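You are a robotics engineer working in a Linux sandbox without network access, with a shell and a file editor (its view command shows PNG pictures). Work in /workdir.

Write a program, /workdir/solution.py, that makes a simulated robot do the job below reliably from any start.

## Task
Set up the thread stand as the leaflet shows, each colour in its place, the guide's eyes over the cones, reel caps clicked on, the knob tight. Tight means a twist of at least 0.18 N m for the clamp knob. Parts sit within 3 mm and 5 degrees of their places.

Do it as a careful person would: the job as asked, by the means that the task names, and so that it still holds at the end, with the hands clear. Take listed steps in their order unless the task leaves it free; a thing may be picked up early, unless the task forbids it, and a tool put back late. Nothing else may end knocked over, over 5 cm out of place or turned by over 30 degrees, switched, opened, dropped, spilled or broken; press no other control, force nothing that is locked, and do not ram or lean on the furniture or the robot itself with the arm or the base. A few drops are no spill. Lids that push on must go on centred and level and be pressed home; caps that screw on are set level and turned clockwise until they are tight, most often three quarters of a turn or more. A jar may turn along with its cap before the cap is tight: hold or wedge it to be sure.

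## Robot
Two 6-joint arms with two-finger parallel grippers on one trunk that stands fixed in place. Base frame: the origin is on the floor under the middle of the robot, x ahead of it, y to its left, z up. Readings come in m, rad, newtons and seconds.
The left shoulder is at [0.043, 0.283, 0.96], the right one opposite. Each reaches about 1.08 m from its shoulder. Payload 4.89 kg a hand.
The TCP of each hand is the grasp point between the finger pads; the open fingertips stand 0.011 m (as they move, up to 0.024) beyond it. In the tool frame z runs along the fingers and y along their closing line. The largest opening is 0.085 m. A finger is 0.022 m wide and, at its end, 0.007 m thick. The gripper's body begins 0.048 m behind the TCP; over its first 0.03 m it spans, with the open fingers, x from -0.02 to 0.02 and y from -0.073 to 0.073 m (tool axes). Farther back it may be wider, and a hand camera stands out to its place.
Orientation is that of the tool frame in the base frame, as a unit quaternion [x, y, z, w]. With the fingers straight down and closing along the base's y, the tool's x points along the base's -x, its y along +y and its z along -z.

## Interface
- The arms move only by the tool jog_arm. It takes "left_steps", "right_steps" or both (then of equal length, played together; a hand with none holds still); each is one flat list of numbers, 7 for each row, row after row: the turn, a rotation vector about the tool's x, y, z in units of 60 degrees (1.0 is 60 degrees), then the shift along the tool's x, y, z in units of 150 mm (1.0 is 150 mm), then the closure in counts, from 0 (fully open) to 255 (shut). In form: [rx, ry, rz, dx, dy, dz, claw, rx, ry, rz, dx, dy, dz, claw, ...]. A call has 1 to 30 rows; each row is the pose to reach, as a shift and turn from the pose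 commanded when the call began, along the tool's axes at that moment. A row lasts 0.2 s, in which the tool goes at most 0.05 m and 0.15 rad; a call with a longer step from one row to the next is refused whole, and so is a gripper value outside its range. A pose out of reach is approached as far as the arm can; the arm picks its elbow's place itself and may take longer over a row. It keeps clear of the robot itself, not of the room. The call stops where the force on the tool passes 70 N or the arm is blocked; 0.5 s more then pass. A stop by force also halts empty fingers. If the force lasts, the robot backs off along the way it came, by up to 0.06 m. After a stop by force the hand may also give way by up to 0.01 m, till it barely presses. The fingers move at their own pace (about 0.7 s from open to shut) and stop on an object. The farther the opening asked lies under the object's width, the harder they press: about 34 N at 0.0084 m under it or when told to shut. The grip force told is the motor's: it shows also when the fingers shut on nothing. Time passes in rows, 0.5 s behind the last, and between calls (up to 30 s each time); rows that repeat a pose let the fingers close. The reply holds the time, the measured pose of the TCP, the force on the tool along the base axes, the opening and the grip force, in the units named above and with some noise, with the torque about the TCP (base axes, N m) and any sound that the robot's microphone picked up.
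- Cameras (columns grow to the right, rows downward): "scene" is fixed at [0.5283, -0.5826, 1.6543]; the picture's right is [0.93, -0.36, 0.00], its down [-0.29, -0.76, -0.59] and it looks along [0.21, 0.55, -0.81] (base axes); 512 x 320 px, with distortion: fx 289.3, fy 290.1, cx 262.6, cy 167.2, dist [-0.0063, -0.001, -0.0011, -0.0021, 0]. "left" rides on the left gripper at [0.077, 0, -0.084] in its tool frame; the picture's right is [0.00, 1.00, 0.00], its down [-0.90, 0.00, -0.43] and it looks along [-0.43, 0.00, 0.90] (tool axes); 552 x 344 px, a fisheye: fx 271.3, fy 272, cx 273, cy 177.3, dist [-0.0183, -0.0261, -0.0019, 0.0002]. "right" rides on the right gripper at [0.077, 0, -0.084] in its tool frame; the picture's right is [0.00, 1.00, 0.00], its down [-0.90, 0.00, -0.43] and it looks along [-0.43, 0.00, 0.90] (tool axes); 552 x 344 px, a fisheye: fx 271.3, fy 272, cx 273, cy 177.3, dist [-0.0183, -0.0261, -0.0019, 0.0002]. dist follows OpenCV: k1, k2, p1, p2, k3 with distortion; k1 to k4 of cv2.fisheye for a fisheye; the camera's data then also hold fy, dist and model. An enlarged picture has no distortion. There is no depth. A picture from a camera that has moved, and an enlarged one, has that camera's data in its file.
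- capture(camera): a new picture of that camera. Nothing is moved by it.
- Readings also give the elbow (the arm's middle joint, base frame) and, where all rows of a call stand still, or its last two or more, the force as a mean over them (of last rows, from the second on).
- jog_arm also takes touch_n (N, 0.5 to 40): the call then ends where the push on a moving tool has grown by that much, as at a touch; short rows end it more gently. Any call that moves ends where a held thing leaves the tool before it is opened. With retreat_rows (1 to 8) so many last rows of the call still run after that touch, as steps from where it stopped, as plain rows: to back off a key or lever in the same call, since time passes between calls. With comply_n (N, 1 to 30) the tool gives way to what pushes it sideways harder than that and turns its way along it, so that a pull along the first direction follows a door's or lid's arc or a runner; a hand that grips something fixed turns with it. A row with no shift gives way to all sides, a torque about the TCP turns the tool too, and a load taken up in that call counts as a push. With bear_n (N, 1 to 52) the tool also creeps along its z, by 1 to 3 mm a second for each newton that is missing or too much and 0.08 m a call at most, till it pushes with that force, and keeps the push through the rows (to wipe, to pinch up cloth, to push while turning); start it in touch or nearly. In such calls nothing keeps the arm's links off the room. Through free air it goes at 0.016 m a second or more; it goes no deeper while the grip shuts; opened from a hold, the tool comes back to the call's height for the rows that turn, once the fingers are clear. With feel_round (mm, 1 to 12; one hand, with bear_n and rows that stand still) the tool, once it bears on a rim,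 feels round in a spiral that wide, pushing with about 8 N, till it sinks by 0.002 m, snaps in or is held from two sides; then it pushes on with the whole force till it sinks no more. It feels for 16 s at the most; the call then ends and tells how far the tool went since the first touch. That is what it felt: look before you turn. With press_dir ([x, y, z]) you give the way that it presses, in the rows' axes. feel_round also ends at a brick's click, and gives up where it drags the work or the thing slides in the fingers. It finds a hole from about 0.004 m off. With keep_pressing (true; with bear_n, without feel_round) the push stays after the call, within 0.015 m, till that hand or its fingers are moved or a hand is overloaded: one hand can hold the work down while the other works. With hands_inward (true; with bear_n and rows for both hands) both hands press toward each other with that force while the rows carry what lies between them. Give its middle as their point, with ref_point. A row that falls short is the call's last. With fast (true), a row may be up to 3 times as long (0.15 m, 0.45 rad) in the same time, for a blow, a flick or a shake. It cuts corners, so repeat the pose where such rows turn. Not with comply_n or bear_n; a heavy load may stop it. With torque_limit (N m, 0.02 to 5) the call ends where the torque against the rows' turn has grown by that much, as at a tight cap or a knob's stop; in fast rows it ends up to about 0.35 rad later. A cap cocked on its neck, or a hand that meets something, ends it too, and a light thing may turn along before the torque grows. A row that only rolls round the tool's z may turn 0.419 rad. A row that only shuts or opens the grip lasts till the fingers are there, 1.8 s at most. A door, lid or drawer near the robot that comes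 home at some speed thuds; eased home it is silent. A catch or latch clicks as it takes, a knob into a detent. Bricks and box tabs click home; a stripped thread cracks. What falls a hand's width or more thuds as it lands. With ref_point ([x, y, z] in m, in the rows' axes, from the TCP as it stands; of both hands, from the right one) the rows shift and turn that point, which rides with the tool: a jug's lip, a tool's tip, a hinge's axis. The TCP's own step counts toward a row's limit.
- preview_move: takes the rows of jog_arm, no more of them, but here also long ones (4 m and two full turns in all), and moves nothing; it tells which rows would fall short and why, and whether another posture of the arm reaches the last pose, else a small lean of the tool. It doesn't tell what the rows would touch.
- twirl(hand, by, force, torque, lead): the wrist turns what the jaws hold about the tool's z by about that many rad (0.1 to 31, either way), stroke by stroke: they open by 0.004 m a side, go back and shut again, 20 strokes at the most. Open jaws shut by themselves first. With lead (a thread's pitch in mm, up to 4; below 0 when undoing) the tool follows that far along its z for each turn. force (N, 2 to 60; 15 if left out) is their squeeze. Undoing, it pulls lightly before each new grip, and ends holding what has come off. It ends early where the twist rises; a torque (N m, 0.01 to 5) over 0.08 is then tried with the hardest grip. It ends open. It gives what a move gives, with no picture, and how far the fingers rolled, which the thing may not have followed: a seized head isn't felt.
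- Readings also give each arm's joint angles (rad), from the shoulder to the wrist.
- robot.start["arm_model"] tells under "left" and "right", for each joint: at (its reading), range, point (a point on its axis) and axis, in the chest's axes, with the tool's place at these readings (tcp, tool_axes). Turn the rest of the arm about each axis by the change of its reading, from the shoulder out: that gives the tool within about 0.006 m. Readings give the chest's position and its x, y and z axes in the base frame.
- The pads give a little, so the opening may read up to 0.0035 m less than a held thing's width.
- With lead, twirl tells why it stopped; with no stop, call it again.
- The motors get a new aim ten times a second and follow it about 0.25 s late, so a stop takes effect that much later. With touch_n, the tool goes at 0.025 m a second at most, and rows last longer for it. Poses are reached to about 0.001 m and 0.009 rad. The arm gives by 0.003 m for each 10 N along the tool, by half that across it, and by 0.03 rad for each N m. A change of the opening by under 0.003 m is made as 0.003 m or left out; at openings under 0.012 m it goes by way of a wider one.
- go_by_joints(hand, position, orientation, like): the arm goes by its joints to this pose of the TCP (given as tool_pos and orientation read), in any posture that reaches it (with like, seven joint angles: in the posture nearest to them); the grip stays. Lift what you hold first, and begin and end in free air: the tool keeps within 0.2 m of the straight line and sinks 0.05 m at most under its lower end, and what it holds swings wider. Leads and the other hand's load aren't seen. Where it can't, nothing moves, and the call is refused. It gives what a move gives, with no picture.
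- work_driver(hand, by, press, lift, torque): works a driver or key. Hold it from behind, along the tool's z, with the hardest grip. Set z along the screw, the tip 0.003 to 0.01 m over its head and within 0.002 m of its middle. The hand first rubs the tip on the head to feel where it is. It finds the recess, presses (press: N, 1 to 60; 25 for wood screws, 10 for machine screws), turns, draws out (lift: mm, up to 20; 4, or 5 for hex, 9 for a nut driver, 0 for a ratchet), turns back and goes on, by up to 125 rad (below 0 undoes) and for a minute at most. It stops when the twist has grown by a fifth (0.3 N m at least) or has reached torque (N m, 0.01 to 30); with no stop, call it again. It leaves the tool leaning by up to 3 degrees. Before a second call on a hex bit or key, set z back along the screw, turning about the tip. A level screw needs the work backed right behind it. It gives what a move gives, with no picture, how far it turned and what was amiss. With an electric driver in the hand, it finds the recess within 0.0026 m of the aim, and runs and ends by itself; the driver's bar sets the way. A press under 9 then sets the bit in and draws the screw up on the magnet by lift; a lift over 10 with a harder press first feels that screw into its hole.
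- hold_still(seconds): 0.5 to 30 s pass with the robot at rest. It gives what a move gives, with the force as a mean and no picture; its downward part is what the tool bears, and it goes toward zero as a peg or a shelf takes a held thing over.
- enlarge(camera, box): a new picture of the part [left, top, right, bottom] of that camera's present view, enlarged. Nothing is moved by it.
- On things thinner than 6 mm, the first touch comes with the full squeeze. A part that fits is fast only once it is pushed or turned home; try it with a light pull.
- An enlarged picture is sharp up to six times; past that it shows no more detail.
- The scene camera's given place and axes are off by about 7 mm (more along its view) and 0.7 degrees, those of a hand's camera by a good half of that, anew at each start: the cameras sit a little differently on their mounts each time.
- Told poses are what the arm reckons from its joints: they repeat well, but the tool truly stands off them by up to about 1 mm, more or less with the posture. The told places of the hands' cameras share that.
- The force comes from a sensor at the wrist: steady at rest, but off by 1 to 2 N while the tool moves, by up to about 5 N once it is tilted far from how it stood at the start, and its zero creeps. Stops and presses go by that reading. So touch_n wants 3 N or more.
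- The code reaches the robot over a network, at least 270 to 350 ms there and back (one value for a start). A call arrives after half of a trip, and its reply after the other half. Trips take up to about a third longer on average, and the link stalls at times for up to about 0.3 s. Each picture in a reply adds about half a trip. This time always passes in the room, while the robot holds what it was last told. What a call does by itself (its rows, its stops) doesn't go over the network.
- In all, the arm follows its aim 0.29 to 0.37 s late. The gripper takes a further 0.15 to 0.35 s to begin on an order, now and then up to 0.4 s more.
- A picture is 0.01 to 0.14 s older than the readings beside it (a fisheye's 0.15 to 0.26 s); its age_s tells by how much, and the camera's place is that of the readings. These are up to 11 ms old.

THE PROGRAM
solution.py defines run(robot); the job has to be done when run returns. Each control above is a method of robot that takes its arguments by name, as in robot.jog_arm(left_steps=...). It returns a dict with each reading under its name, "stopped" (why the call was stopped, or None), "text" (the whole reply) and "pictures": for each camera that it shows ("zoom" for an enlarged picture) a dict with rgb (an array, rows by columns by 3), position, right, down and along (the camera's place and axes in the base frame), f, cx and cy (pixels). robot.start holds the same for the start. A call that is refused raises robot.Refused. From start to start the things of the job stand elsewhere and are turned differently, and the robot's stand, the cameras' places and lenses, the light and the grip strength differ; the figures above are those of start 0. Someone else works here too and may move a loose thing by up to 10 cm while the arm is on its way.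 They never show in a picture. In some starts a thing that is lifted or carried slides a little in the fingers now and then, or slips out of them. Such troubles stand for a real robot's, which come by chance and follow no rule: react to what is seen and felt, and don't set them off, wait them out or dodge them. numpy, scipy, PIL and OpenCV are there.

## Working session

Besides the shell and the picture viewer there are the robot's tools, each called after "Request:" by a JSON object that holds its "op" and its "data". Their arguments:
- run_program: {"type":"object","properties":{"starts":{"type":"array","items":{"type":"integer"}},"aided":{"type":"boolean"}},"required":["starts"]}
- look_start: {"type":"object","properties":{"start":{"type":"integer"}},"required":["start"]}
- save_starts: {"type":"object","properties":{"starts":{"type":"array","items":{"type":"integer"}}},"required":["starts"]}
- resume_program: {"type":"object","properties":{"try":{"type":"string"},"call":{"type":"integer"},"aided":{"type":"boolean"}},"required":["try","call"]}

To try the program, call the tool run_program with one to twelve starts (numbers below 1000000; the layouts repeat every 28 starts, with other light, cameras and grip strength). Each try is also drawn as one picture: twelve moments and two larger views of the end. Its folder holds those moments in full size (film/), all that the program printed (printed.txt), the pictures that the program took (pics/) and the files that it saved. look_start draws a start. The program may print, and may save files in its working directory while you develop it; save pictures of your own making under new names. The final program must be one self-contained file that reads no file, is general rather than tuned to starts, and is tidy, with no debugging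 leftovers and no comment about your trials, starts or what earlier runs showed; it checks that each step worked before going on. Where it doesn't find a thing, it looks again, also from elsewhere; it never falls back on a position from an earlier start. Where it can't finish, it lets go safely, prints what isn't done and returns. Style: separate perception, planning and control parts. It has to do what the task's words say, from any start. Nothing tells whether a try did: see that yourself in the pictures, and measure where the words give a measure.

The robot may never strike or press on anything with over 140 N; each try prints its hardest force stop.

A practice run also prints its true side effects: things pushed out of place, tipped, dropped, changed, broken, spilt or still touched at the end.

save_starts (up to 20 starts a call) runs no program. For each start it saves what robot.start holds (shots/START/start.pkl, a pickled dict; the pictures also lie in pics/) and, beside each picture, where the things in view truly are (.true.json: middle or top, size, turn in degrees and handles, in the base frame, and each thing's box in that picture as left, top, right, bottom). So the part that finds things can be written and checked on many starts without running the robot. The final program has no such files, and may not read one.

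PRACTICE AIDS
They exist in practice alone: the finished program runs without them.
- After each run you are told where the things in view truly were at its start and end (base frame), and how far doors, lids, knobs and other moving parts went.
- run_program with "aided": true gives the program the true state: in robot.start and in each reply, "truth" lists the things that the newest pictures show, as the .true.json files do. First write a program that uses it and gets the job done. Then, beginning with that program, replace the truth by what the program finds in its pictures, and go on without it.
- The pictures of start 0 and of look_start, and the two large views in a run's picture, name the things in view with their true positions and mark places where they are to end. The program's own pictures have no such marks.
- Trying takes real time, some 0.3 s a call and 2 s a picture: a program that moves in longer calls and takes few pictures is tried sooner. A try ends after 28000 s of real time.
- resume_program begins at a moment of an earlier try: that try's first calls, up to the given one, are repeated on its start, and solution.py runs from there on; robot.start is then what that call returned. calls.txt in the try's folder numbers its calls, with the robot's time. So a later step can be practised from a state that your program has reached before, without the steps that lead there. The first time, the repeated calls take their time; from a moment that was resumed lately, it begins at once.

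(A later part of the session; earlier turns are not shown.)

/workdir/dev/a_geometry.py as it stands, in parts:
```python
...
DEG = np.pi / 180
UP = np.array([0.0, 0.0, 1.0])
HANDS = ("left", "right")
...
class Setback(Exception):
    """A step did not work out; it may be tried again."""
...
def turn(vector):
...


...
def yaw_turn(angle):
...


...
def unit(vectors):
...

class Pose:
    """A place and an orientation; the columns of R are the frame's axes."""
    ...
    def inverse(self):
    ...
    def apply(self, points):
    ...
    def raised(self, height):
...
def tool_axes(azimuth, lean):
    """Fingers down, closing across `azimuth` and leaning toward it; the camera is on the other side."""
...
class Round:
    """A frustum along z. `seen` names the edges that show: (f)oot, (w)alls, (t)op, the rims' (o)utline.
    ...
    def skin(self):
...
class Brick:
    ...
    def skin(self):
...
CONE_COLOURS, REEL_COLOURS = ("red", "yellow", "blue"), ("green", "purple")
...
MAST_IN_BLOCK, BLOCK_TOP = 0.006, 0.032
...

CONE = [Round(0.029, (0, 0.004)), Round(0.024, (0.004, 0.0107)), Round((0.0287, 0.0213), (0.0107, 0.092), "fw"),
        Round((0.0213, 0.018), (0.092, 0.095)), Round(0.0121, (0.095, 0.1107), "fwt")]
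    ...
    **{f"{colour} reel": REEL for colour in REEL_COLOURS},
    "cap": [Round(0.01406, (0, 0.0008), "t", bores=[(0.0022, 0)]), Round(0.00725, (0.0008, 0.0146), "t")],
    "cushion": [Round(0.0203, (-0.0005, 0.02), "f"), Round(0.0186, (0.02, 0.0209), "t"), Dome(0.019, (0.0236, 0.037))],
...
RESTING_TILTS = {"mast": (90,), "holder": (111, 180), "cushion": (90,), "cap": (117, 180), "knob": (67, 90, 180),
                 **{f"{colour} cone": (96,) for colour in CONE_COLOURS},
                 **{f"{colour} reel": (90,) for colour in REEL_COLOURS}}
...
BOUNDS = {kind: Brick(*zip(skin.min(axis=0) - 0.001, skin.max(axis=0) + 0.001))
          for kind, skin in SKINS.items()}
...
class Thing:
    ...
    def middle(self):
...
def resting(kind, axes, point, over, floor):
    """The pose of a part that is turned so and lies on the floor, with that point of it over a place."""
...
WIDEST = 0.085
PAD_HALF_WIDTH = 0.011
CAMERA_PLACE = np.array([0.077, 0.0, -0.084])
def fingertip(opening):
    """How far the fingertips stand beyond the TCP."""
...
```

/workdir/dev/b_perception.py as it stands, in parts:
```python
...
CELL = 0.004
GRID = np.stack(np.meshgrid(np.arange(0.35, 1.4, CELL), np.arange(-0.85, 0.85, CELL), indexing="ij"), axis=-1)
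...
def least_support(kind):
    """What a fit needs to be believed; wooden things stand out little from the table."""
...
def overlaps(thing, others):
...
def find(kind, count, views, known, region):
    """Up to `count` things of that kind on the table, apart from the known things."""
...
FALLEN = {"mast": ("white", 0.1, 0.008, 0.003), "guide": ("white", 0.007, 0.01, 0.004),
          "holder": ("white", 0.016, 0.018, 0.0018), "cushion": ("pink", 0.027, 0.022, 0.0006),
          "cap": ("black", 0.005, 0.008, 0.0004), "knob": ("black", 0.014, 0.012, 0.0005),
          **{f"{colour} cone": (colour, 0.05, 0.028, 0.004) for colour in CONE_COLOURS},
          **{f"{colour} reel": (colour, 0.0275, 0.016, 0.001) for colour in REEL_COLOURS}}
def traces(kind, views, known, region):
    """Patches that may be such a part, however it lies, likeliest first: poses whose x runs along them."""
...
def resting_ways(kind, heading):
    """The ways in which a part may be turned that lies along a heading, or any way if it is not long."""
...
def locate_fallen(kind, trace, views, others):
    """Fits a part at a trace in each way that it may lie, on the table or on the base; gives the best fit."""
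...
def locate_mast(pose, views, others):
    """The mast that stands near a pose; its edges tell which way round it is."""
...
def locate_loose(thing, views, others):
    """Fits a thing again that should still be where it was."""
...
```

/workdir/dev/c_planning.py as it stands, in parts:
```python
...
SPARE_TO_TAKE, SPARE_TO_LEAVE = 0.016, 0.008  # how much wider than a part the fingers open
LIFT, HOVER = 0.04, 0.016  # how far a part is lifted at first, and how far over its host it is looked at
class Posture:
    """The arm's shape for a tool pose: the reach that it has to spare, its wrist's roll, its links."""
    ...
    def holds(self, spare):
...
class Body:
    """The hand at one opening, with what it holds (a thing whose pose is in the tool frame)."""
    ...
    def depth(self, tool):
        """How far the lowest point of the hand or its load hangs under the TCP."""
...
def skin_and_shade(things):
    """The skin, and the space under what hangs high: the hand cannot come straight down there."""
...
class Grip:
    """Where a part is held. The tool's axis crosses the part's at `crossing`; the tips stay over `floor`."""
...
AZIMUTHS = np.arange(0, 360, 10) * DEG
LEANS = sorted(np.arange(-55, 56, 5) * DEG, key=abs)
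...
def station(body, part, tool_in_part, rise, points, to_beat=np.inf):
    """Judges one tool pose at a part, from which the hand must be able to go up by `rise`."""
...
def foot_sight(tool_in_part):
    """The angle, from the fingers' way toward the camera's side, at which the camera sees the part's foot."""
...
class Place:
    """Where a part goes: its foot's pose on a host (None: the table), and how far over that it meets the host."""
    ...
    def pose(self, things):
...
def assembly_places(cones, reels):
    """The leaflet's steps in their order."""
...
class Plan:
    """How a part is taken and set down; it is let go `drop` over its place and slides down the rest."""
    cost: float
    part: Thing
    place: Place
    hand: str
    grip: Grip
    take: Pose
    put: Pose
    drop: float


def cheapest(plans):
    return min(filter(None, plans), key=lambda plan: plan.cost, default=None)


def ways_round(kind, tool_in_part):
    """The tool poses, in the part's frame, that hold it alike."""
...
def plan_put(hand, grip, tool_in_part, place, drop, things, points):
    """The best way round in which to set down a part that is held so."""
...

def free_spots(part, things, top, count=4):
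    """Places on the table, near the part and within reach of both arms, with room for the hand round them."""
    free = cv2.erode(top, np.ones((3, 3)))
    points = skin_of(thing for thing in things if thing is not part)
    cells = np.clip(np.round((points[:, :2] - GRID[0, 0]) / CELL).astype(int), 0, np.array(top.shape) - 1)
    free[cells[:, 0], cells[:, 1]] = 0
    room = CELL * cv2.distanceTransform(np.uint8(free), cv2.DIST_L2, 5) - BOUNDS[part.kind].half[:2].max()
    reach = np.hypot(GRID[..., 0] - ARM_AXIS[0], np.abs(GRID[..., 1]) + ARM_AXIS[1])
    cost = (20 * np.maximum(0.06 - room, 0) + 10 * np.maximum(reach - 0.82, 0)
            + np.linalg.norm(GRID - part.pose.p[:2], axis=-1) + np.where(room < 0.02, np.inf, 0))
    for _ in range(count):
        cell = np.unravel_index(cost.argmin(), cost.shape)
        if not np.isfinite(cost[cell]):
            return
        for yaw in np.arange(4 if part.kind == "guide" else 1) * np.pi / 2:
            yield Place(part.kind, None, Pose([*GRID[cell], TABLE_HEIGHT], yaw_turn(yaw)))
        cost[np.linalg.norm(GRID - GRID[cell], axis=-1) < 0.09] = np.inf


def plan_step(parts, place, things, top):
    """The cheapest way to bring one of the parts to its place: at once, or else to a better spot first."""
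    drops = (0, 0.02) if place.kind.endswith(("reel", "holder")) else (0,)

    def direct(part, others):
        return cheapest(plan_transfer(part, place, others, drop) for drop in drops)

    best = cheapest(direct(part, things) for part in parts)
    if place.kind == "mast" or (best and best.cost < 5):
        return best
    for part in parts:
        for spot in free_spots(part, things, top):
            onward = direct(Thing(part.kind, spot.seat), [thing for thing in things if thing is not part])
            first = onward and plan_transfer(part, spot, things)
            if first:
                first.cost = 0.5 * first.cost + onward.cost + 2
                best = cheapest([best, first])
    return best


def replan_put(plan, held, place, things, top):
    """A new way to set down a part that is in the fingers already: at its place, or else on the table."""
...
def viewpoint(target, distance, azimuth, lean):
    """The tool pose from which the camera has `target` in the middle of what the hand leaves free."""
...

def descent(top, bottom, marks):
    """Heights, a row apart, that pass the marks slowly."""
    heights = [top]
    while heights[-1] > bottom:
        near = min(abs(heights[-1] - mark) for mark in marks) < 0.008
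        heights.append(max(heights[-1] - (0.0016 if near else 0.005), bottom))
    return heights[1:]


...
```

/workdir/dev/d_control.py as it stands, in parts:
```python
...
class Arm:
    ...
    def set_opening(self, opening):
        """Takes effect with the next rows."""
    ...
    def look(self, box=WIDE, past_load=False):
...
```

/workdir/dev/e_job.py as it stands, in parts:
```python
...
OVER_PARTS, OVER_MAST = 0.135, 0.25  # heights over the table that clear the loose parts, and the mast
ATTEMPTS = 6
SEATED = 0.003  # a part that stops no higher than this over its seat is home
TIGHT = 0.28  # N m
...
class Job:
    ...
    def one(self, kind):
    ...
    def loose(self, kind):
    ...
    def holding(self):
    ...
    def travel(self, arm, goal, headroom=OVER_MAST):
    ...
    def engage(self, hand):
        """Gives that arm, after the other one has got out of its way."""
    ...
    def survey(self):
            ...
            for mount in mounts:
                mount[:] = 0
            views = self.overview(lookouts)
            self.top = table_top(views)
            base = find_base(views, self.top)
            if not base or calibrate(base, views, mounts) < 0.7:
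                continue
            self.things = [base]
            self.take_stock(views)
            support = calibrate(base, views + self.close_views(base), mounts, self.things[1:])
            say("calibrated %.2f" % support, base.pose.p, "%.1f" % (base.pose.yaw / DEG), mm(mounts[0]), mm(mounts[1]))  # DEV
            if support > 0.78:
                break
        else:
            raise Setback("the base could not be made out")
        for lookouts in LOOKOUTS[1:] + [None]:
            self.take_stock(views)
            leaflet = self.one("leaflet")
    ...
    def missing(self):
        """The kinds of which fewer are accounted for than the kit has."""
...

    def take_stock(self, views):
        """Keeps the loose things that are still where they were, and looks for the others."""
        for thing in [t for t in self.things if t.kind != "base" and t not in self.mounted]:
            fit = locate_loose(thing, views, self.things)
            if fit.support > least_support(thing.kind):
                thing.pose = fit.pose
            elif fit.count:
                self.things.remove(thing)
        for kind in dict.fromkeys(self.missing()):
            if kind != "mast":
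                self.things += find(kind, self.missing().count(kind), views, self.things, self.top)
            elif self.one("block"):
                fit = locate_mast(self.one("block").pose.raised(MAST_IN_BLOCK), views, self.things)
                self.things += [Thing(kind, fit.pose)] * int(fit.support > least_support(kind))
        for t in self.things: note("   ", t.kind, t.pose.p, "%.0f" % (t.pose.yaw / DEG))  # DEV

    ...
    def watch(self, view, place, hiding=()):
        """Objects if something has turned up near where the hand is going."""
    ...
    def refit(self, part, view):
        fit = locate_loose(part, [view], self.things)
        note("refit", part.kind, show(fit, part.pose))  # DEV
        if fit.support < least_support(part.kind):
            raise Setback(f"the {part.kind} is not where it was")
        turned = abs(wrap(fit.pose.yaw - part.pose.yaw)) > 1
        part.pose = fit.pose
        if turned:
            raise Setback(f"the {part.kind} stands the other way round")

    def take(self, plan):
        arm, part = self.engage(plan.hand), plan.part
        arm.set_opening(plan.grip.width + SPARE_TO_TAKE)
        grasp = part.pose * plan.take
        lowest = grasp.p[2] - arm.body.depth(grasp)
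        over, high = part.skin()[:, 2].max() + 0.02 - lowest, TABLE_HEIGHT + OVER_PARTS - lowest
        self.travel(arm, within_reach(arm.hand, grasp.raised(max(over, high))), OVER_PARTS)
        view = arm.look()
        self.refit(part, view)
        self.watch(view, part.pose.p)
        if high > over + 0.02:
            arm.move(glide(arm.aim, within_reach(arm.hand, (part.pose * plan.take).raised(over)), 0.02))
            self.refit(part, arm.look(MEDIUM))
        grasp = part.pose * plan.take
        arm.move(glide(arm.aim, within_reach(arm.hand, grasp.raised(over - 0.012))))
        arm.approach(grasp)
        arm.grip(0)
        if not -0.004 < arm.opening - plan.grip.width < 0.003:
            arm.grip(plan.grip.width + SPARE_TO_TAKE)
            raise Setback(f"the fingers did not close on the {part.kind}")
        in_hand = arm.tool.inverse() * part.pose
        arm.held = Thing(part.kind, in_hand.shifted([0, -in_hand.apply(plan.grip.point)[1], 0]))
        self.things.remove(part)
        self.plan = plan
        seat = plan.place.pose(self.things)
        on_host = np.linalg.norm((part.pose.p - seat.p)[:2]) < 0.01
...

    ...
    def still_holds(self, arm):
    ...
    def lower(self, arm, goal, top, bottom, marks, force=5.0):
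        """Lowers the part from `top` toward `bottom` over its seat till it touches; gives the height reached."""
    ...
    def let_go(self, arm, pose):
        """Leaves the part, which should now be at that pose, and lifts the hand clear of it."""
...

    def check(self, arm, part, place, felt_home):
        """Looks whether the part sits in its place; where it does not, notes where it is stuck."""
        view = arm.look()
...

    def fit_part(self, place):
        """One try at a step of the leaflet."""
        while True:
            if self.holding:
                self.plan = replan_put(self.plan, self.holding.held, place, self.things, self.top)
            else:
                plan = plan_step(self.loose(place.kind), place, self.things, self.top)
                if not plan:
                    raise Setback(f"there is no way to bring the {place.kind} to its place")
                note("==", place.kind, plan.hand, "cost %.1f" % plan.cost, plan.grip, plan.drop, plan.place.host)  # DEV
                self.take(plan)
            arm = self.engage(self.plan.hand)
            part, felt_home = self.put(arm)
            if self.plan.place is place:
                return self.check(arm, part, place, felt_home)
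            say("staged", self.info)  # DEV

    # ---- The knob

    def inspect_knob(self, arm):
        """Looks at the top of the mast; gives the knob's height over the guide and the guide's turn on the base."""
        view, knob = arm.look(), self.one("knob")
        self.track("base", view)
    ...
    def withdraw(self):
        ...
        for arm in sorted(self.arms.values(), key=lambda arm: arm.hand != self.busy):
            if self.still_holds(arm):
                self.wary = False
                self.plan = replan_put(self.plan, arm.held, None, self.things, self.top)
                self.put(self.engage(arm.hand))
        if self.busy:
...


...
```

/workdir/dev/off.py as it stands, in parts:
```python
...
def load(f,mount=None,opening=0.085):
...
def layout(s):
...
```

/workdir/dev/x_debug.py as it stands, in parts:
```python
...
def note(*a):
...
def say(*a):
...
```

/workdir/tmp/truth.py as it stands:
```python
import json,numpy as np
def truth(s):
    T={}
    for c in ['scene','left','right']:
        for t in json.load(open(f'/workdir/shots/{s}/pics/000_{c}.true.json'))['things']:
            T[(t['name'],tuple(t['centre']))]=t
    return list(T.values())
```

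View /workdir/tmp/g.png

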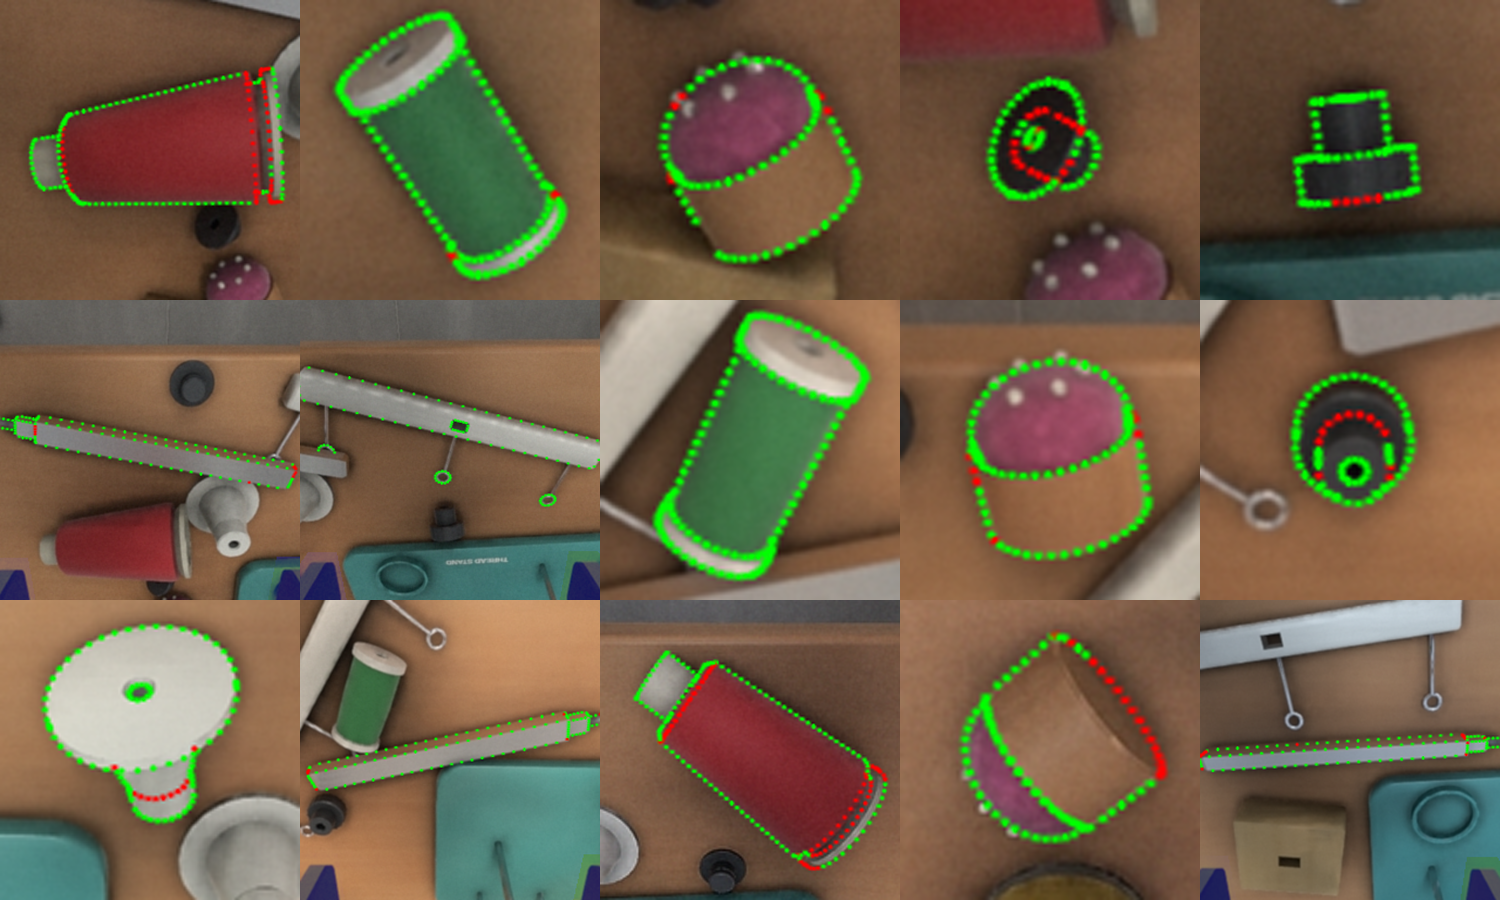

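```bash
cd /workdir && python - <<'E'
def sub(f,a,b,n=1):
    s=open(f).read(); assert s.count(a)>=1,(f,a); open(f,'w').write(s.replace(a,b,n))
A='dev/a_geometry.py'; B='dev/b_perception.py'; C='dev/c_planning.py'; J='dev/e_job.py'
sub(A,'Round(0.029, (0, 0.004))','Round(0.0275, (0, 0.004))')
sub(A,'''bores=[(0.0022, 0)]), Round(0.00725, (0.0008, 0.0146), "t")],''','''bores=[(0.0022, 0)]), Round((0.0135, 0.0073), (0.0008, 0.004)),
            Round(0.00725, (0.004, 0.0146), "t")],''')
sub(C,'''def free_spots(part, things, top, count=4):
    """Places on the table, near the part and within reach of both arms, with room for the hand round them."""
    free = cv2.erode(top, np.ones((3, 3)))''','''def free_spots(part, things, top, count=4):
    """Places on the table, near the part and within reach of both arms, with room for the hand round them."""
    free = cv2.erode(top, np.ones((21, 21) if part.toppled else (3, 3)))''')
sub(C,'''    room = CELL * cv2.distanceTransform(np.uint8(free), cv2.DIST_L2, 5) - BOUNDS[part.kind].half[:2].max()
''','''    radius = BOUNDS[part.kind].half[:2 + part.toppled].max()
    room = CELL * cv2.distanceTransform(np.uint8(free), cv2.DIST_L2, 5) - radius
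''')
sub(C,'''def plan_step(parts, place, things, top):
    """The cheapest way to bring one of the parts to its place: at once, or else to a better spot first."""
''','''# How a toppled part is held, and the tilt (degrees) from which it settles upright when it is let go.
RIGHTING = {"mast": (Grip(0.016, 0, 0.125), 0), "holder": (Grip(0.0225, 0, 0.046), 36),
            "cushion": (Grip(0.040, 0, 0.012), 20), "cap": (Grip(0.028, 0, 0.0015), 40),
            "knob": (Grip(0.028, 0, 0.018), 4),
            **{f"{colour} cone": (Grip(0.050, 0, 0.06), 6) for colour in CONE_COLOURS},
            **{f"{colour} reel": (Grip(0.028, 0, 0.0275), 6) for colour in REEL_COLOURS}}


def lean_cost(tool):
    return (np.arccos(-tool.R[2, 2]) / (35 * DEG)) ** 2


def toppled_grasps(part, points):
    """Ways to take a toppled part, cheapest first: plans that lack their end, and the heading of the part's top."""
    grip, axis = RIGHTING[part.kind][0], part.pose.R[:, 2]
    if part.kind == "mast" and abs(part.pose.R[2, 0]) > 0.7:
        grip = replace(grip, width=0.010)
    point = part.pose.apply(grip.point)
    over_floor = point[2] - part.skin()[:, 2].min() - 0.0012
    headings = AZIMUTHS[::3] if axis[2] < -0.95 else [np.arctan2(axis[1], axis[0])]
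    grasps = []
    for heading, side, lean, hand in itertools.product(headings, (0, np.pi), LEANS, HANDS):
        axes = tool_axes(heading + side, lean)
        deepest = (over_floor - PAD_HALF_WIDTH * abs(np.sin(lean))) / np.cos(lean)
        for beyond in {min(deepest, 0.003), min(deepest, 0.009)}:
            tool = Pose(point + (beyond - fingertip(grip.width)) * axes[:, 2], axes)
            take = station(Body(hand, grip.width + SPARE_TO_TAKE), part, part.pose.inverse() * tool, LIFT, points)
            if take:
                cost = take.cost + lean_cost(tool) + (0.009 - beyond) / 0.008
                grasps.append((Plan(cost, part, None, hand, grip, take.tool, take.tool, 0.0), heading))
    return sorted(grasps, key=lambda pair: pair[0].cost)


def plan_turning(grasps, goals, points):
    """The cheapest way to leave a toppled part at one of the goals: (spot, heading, tilt, cost)."""
    best = None
    for grasp, heading in grasps:
        part, body = grasp.part, Body(grasp.hand, grasp.grip.width + SPARE_TO_LEAVE)
        headed = yaw_turn(-heading) @ part.pose.R
        upright = turn([0, -np.arctan2(headed[0, 2], headed[2, 2]), 0]) @ headed
        for tilt in {goal[2] for goal in goals}:
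            lying = resting(part.kind, turn([0, tilt, 0]) @ upright, BOUNDS[part.kind].centre, np.zeros(2), 0.0)
            tool = lying * grasp.take
            drop = max(body.depth(tool) - tool.p[2] + 0.001, 0)
            own_cost = grasp.cost + lean_cost(tool) + (drop / 0.004) ** 2
            for spot, yaw, _, extra in (goal for goal in goals if goal[2] == tilt):
                cost = own_cost + extra
                if drop > 0.01 or tool.R[2, 2] > -0.5 or (best and cost >= best.cost):
                    continue
                seat = Pose(spot, yaw_turn(yaw)) * lying.raised(drop)
                put = station(body, Thing(part.kind, seat), grasp.take, LIFT, points)
                if put:
                    best = cheapest([best, replace(grasp, cost=cost + put.cost, place=Place(part.kind, None, seat))])
    return best


def plan_righting(part, place, spots, things):
    """The cheapest way to stand a toppled part up in one grip: the mast in its socket, others on a spot."""
    points = skin_and_shade(things)
    grasps = toppled_grasps(part, points)
    if part.kind != "mast":
        tilts = np.linspace(0, RIGHTING[part.kind][1], 3) * DEG
        return plan_turning(grasps, [(spot, yaw, tilt, 0.7 * (tilt / tilts[-1]) ** 2)
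                                     for spot in spots for yaw in AZIMUTHS[::2] for tilt in tilts], points)
    plans = []
    for grasp, _ in grasps:
        steep = grasp.take.R[2, 2] < -0.55 and foot_sight(grasp.take) < 7 * DEG
        put = steep and plan_put(grasp.hand, grasp.grip, grasp.take, place, 0.0, things, points)
        if put:
            plans.append(replace(grasp, cost=grasp.cost + put.cost + lean_cost(put.tool), place=place, put=put.tool))
    return cheapest(plans)


def plan_recovery(part, place, things, top):
    """The next move for a toppled part: standing it up, or else laying it where that can be done."""
    others = [thing for thing in things if thing is not part]
    spots = [spot.seat.p for spot in free_spots(part, things, top)]
    best = plan_righting(part, place, spots, others)
    if best and best.cost < 10:
        return best
    points = skin_and_shade(others)
    grasps, tilt = toppled_grasps(part, points), RESTING_TILTS[part.kind][0] * DEG
    for spot, yaw in itertools.product(spots[:3], AZIMUTHS[::4]):
        first = plan_turning(grasps, [(spot, yaw, tilt, 0.0), (spot, yaw, max(tilt, 100 * DEG), 1.0)], points)
        if first and not (best and 0.5 * first.cost + 6 >= best.cost):
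            onward = plan_righting(Thing(part.kind, first.place.seat), place, [spot], others)
            best = cheapest([best, onward and replace(first, cost=0.5 * first.cost + onward.cost + 2)])
    return best


def plan_step(parts, place, things, top):
    """The cheapest way to bring one of the parts to its place: at once, or else to a better spot first."""
    for part in parts:
        recovery = part.toppled and plan_recovery(part, place, things, top)
        if recovery:
            return recovery
    parts = [part for part in parts if not part.toppled]
''')
sub(C,'''def descent(top''','''def vantage_points(hand, target, things):
    """Two tool poses, well apart, from which the camera has a close and free view of `target`."""
    body, points, options = Body(hand, WIDEST), skin_and_shade(things), []
    for distance, lean, azimuth in itertools.product((0.25, 0.31, 0.39), np.array([10, -5, 25]) * DEG, AZIMUTHS[::2]):
        tool = viewpoint(target, distance, azimuth, lean)
        posture, sight = Posture(hand, tool), unit(tool.apply(CAMERA_PLACE) - target)
        if posture.holds(0.02) and body.room(tool, points, posture) > 0.03:
            ray = target + np.arange(0.02, distance, 0.006)[:, None] * sight
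            gap = min(thing.distance(ray).min() for thing in things)
            cost = distance / 0.08 + abs(lean - 10 * DEG) + 0.2 * abs(posture.roll) + max(0.02 - gap, 0) / 0.005
            options.append((cost, sight, tool))
    chosen = []
    for _, sight, tool in sorted(options, key=lambda option: option[0]):
        if all(sight @ other < np.cos(27 * DEG) for other, _ in chosen):
            chosen.append((sight, tool))
    return [tool for _, tool in chosen[:2]]


def descent(top''')

# ---- job
sub(J,'''    def take_stock(self, views):
        """Keeps the loose things that are still where they were, and looks for the others."""
        for thing in [t for t in self.things if t.kind != "base" and t not in self.mounted]:
            fit = locate_loose(thing, views, self.things)
            if fit.support > least_support(thing.kind):
                thing.pose = fit.pose
            elif fit.count:
                self.things.remove(thing)
        for kind in dict.fromkeys(self.missing()):
            if kind != "mast":
                self.things += find(kind, self.missing().count(kind), views, self.things, self.top)
            elif self.one("block"):
                fit = locate_mast(self.one("block").pose.raised(MAST_IN_BLOCK), views, self.things)
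                self.things += [Thing(kind, fit.pose)] * int(fit.support > least_support(kind))
''','''    def examine(self, kind, trace):
        """Takes a close look at a patch that may be a part of that kind, however it lies; tells whether it is."""
        arm = self.engage("left" if trace.p[1] > 0 else "right")
        arm.set_opening(WIDEST)
        views = []
        for tool in vantage_points(arm.hand, trace.p, self.things):
            self.travel(arm, tool, OVER_PARTS)
            views.append(arm.look())
        fit = locate_fallen(kind, trace, views, self.things)
        thing = Thing(kind, fit.pose)
        say("   examined", kind, "sup %.2f" % fit.support, fit.pose.p, "tilt %.0f" % (fit.pose.tilt / DEG))  # DEV
        if fit.support > 0.58 and not overlaps(thing, self.things):
            self.things.append(thing)
        return thing in self.things

    def take_stock(self, views, closely=False):
        """Keeps the loose things that are still where they were, and looks for the others.

        Parts that may have fallen over are told from afar by their colour alone and then looked at `closely`.
        """
        for thing in [t for t in self.things if t.kind != "base" and t not in self.mounted]:
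            fit = locate_loose(thing, views, self.things)
            if fit.support > least_support(thing.kind):
                thing.pose = fit.pose
            elif fit.count > 20:
                self.things.remove(thing)
        for kind in dict.fromkeys(self.missing()):
            if kind == "mast" and self.one("block"):
                fit = locate_mast(self.one("block").pose.raised(MAST_IN_BLOCK), views, self.things)
                self.things += [Thing(kind, fit.pose)] * int(fit.support > least_support(kind))
            elif kind != "mast" and not (closely and kind in FALLEN):
                self.things += find(kind, self.missing().count(kind), views, self.things, self.top)
        for kind in [kind for kind in self.missing() if closely and kind in FALLEN]:
            any(self.examine(kind, trace) for trace in traces(kind, views, self.things, self.top)[:3])
''')
sub(J,'''            self.take_stock(views)
            say("   looked round''','''            self.take_stock(views, closely=not self.holding)
            say("   looked round''')
sub(J,'''        if fit.support < least_support(part.kind):
            raise Setback(f"the {part.kind} is not where it was")
        turned''','''        if part.toppled and fit.count < 60:
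            return
        if fit.support < least_support(part.kind) - 0.1 * part.toppled:
            self.things.remove(part)
            raise Setback(f"the {part.kind} is not where it was")
        turned''')
sub(J,'''        self.watch(view, part.pose.p)
        if high > over + 0.02:''','''        self.watch(view, part.middle)
        if high > over + 0.02:''')
sub(J,'''    def check(self, arm, part''','''    def turn_over(self, arm):
        """Sets a part that had toppled down in its new way, and looks how it has settled."""
        goal = self.plan.place.seat * self.plan.put
        self.travel(arm, goal.raised(HOVER), OVER_PARTS)
        self.lower(arm, goal, HOVER, -0.002, (0,), 4.0)
        part = self.let_go(arm, arm.load.pose)
        self.things.remove(part)
        heading = np.arctan2(part.pose.R[1, 2], part.pose.R[0, 2])
        if not self.examine(part.kind, Pose(part.pose.apply(FALLEN[part.kind][1] * UP), yaw_turn(heading))):
            raise Setback(f"the {part.kind} has not stayed where it was set down")

    def check(self, arm, part''')
s=open(J).read()
a=s.index('    def fit_part(self, place):'); b=s.index('    # ---- The knob')
s=s[:a]+'''    def fit_part(self, place):
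        """One try at a step of the leaflet; the part may have to be stood up or brought nearer first."""
        for _ in range(MOST_MOVES):
            if not self.holding:
                plan = plan_step(self.loose(place.kind), place, self.things, self.top)
                if not plan:
                    raise Setback(f"there is no way to bring the {place.kind} to its place")
                note("==", place.kind, plan.hand, "cost %.1f" % plan.cost, plan.grip, plan.drop, plan.place.host)  # DEV
                self.take(plan)
            elif not self.plan.turning:
                self.plan = replan_put(self.plan, self.holding.held, place, self.things, self.top)
            arm = self.engage(self.plan.hand)
            if self.plan.turning:
                self.turn_over(arm)
                continue
            part, felt_home = self.put(arm)
            if self.plan.place is place:
                return self.check(arm, part, place, felt_home)
            say("staged", self.info)  # DEV
        raise Setback(f"the {place.kind} could not be brought to its place")

'''+s[b:]
open(J,'w').write(s)
sub(J,'ATTEMPTS = 6\n','ATTEMPTS, MOST_MOVES = 7, 6\n')
sub(J,'''            if self.still_holds(arm):
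                self.wary = False
''','''            if self.still_holds(arm) and self.plan.turning:
                self.turn_over(self.engage(arm.hand))
            elif arm.held:
                self.wary = False
''')
sub(C,'''    put: Pose
    drop: float

''','''    put: Pose
    drop: float

    @property
    def turning(self):
        """Whether a toppled part is only turned over on the table."""
        return self.part.toppled and not self.place.host

''')
E
cat > tmp/t21.py <<'E'
exec(open('/workdir/dev/off.py').read())
rng=np.random.default_rng(int(sys.argv[1])); top=np.float32((GRID[...,0]>.57)&(GRID[...,0]<1.28)&(GRID[...,1]>-.63)&(GRID[...,1]<.67))
places=assembly_places(CONE_COLOURS,REEL_COLOURS)
def lean(t): return np.arcsin(-t.R[2,0])/DEG
for it in range(int(sys.argv[2])):
    s=rng.integers(28); T=layout(s); n=rng.choice([0,1,4,7,9,9,11,13,13]); place=places[n]
    for p in places[:n]:
        t=[t for t in T if t.kind==p.kind and not hasattr(t,'m')][0]; t.pose=p.pose([x for x in T if x is not t]); t.m=1
    part=[t for t in T if t.kind==place.kind and not hasattr(t,'m')][0]; home=part.pose.p; oth=[t for t in T if t is not part]
    while 1:
        ways=[w for w in resting_ways(part.kind,rng.uniform(0,7))if w[2,2]<.9]; tl=rng.choice(RESTING_TILTS[part.kind]); ways=[w for w in ways if abs(np.arccos(np.clip(w[2,2],-1,1))/DEG-tl)<1]
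        part.pose=resting(part.kind,ways[rng.integers(len(ways))],BOUNDS[part.kind].centre,home+rng.normal(0,.07,3),.74)
        if part.skin()[:,0].min()>.57 and abs(part.middle[1])<.6 and min(o.distance(part.skin()).min() for o in oth)>0: break
    gap=min(o.distance(part.skin()).min() for o in oth)
    line_=f'{s:2d} {part.kind:11s} tilt {part.pose.tilt/DEG:3.0f} at {part.middle[0]:.2f} {part.middle[1]:5.2f} gap {gap*1e3:2.0f}:'; t0=time.time()
    for step in range(4):
        plan=plan_recovery(part,place,T,top)
        if not plan: line_+=' NONE'; break
        Q=plan.place.pose(T); line_+=f' [{plan.hand[0]} c{plan.cost:.0f} {lean(part.pose*plan.take):.0f}>{lean(Q*plan.put):.0f} t{Q.tilt/DEG:.0f} d{(Thing(part.kind,Q).skin()[:,2].min()-.74)*1e3:.0f}]'
        if Q.tilt<45*DEG: break
        part.pose=Q
    print(line_,'%.0fs'%(time.time()-t0),flush=True)
E
(timeout 500 python tmp/t21.py 1 22 > tmp/o1.txt 2>&1 & timeout 500 python tmp/t21.py 2 22 > tmp/o2.txt 2>&1; wait); cat tmp/o1.txt tmp/o2.txt
```

```text
13 cap         tilt 117 at 1.04 -0.26 gap 57: NONE 0s
23 cap         tilt 117 at 0.62 -0.19 gap 30: [r c4 -40>37 t40 d1] 1s
10 green reel  tilt  90 at 1.00 -0.44 gap 140: NONE 0s
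 7 holder      tilt 111 at 0.70  0.21 gap 10: [l c5 -55>20 t36 d0] 1s
22 red cone    tilt  96 at 0.90  0.49 gap 140: [l c4 45>-48 t3 d0] 0s
/workdir/dev/c_planning.py:277: RuntimeWarning: invalid value encountered in arccos
  return (np.arccos(-tool.R[2, 2]) / (35 * DEG)) ** 2
14 cap         tilt 180 at 0.64 -0.38 gap 172: [r c7 -40>23 t117 d0] [r c4 -35>42 t40 d2] 26s
10 holder      tilt 111 at 0.79  0.25 gap  7: [l c8 5>5 t111 d0] [r c4 30>-45 t36 d0] 3s
17 red cone    tilt  96 at 0.80  0.18 gap 14: [l c7 -5>-5 t96 d0] [l c4 -40>53 t3 d0] 9s
18 cap         tilt 117 at 0.62 -0.30 gap 78: [r c4 40>-37 t40 d1] 1s
22 green reel  tilt  90 at 0.80 -0.41 gap 20: [r c4 -30>54 t6 d0] 0s
23 cushion     tilt  90 at 0.66 -0.42 gap 160: [r c3 35>-35 t20 d0] 1s
10 cap         tilt 117 at 0.89 -0.48 gap 194: [r c4 40>-37 t40 d1] 1s
 7 cushion     tilt  90 at 0.98 -0.33 gap 50: [r c5 10>10 t90 d0] [r c3 -20>50 t20 d1] 2s
 8 cap         tilt 117 at 0.70 -0.35 gap 78: [r c4 -40>37 t40 d1] 1s
 2 red cone    tilt  96 at 0.85  0.43 gap 152: [l c4 -45>48 t3 d0] 0s
 2 cushion     tilt  90 at 0.90 -0.40 gap 59: [r c3 35>-35 t20 d0] 1s
 6 cap         tilt 180 at 0.88 -0.31 gap 65: [r c7 -30>33 t117 d0] [r c4 -35>42 t40 d2] 17s
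16 cushion     tilt  90 at 0.59 -0.31 gap 145: [r c3 35>-35 t20 d0] 1s
15 mast        tilt  90 at 0.93 -0.31 gap  9: NONE 1s
18 cushion     tilt  90 at 0.95 -0.26 gap 47: [r c5 10>10 t90 d0] [l c3 -35>35 t20 d0] 3s
17 mast        tilt  90 at 0.96 -0.24 gap  4: NONE 0s
24 green reel  tilt  90 at 0.97 -0.36 gap 85: [r c3 -40>47 t3 d0] 0s
23 red cone    tilt  96 at 0.74  0.16 gap 50: [l c4 45>-48 t3 d0] 1s
 4 holder      tilt 180 at 0.84  0.22 gap 48: [l c8 -45>24 t111 d0] [l c4 30>-45 t36 d0] 4s
 9 green reel  tilt  90 at 0.69 -0.52 gap 181: [r c3 -40>47 t3 d0] 1s
24 red cone    tilt  96 at 0.69  0.19 gap 17: [l c4 45>-48 t3 d0] 0s
/workdir/dev/c_planning.py:277: RuntimeWarning: invalid value encountered in arccos
  return (np.arccos(-tool.R[2, 2]) / (35 * DEG)) ** 2
19 cap         tilt 180 at 0.59 -0.14 gap 139: [r c7 -30>33 t117 d0] [r c4 -40>37 t40 d1] 21s
12 cap         tilt 117 at 0.89 -0.18 gap  9: NONE 0s
 1 holder      tilt 180 at 0.69  0.15 gap 26: [l c8 -45>24 t111 d0] [r c4 -30>45 t36 d0] 4s
 1 red cone    tilt  96 at 0.82  0.38 gap  7: [l cnan -0>-0 t96 d0] [r c4 -40>53 t3 d0] 10s
15 cap         tilt 180 at 1.08 -0.25 gap 33: NONE 2s
14 knob        tilt 180 at 0.86 -0.15 gap 47: [r c9 30>-50 t100 d0] [r c4 -50>50 t0 d0] 13s
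 2 mast        tilt  90 at 1.00 -0.35 gap 25: [r c6 -40>50 t0 d14] 0s
 3 cushion     tilt  90 at 0.89 -0.47 gap 132: [r c4 15>-55 t20 d0] 0s
24 knob        tilt  90 at 0.64 -0.40 gap 201: [r c4 -40>50 t0 d0] 1s
 7 cap         tilt 180 at 0.72 -0.36 gap 34: [r c7 -30>33 t117 d0] [r c4 -40>37 t40 d1] 31s
23 knob        tilt  67 at 0.81 -0.27 gap 35: [r c2 30>-37 t0 d0] 1s
 3 cushion     tilt  90 at 0.79 -0.32 gap  3: [r c5 50>-30 t10 d0] 1s
15 mast        tilt  90 at 0.83 -0.34 gap  5: NONE 0s
14 knob        tilt  90 at 0.91 -0.17 gap 88: [r c4 5>28 t67 d0] [r c2 -25>42 t0 d0] 2s
14 cap         tilt 117 at 0.67 -0.27 gap 78: [r c4 40>-37 t40 d1] 1s
10 cap         tilt 180 at 0.67 -0.27 gap 37: [r c7 -30>33 t117 d0] [r c4 -40>37 t40 d1] 25s
19 holder      tilt 111 at 0.73  0.42 gap 36: NONE 0s
 8 holder      tilt 180 at 0.71  0.22 gap  2: [r c8 45>-24 t111 d0] [l c4 -20>55 t36 d0] 4s
```

```bash
cd /workdir; ls; wc -l dev/*.py; cat dev/build.sh
```

```text
__pycache__
dev
pics
runs
shots
solution.py
start0
tmp
   389 dev/a_geometry.py
   555 dev/b_perception.py
    94 dev/bundle.py
   516 dev/c_planning.py
   141 dev/d_control.py
   518 dev/e_job.py
    56 dev/off.py
    21 dev/x_debug.py
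    30 dev/x_exp1.py
    46 dev/x_exp2.py
    51 dev/x_exp3.py
  2417 total
#!/bin/bash
# build.sh [final]: joins the parts into solution.py
cd /workdir/dev
if [ "$1" = final ]; then cat [a-e]_*.py | grep -v '# DEV$' > ../solution.py; else cat [a-e]_*.py x_debug.py $1 > ../solution.py; fi
python -m py_compile ../solution.py && wc -l ../solution.py
```

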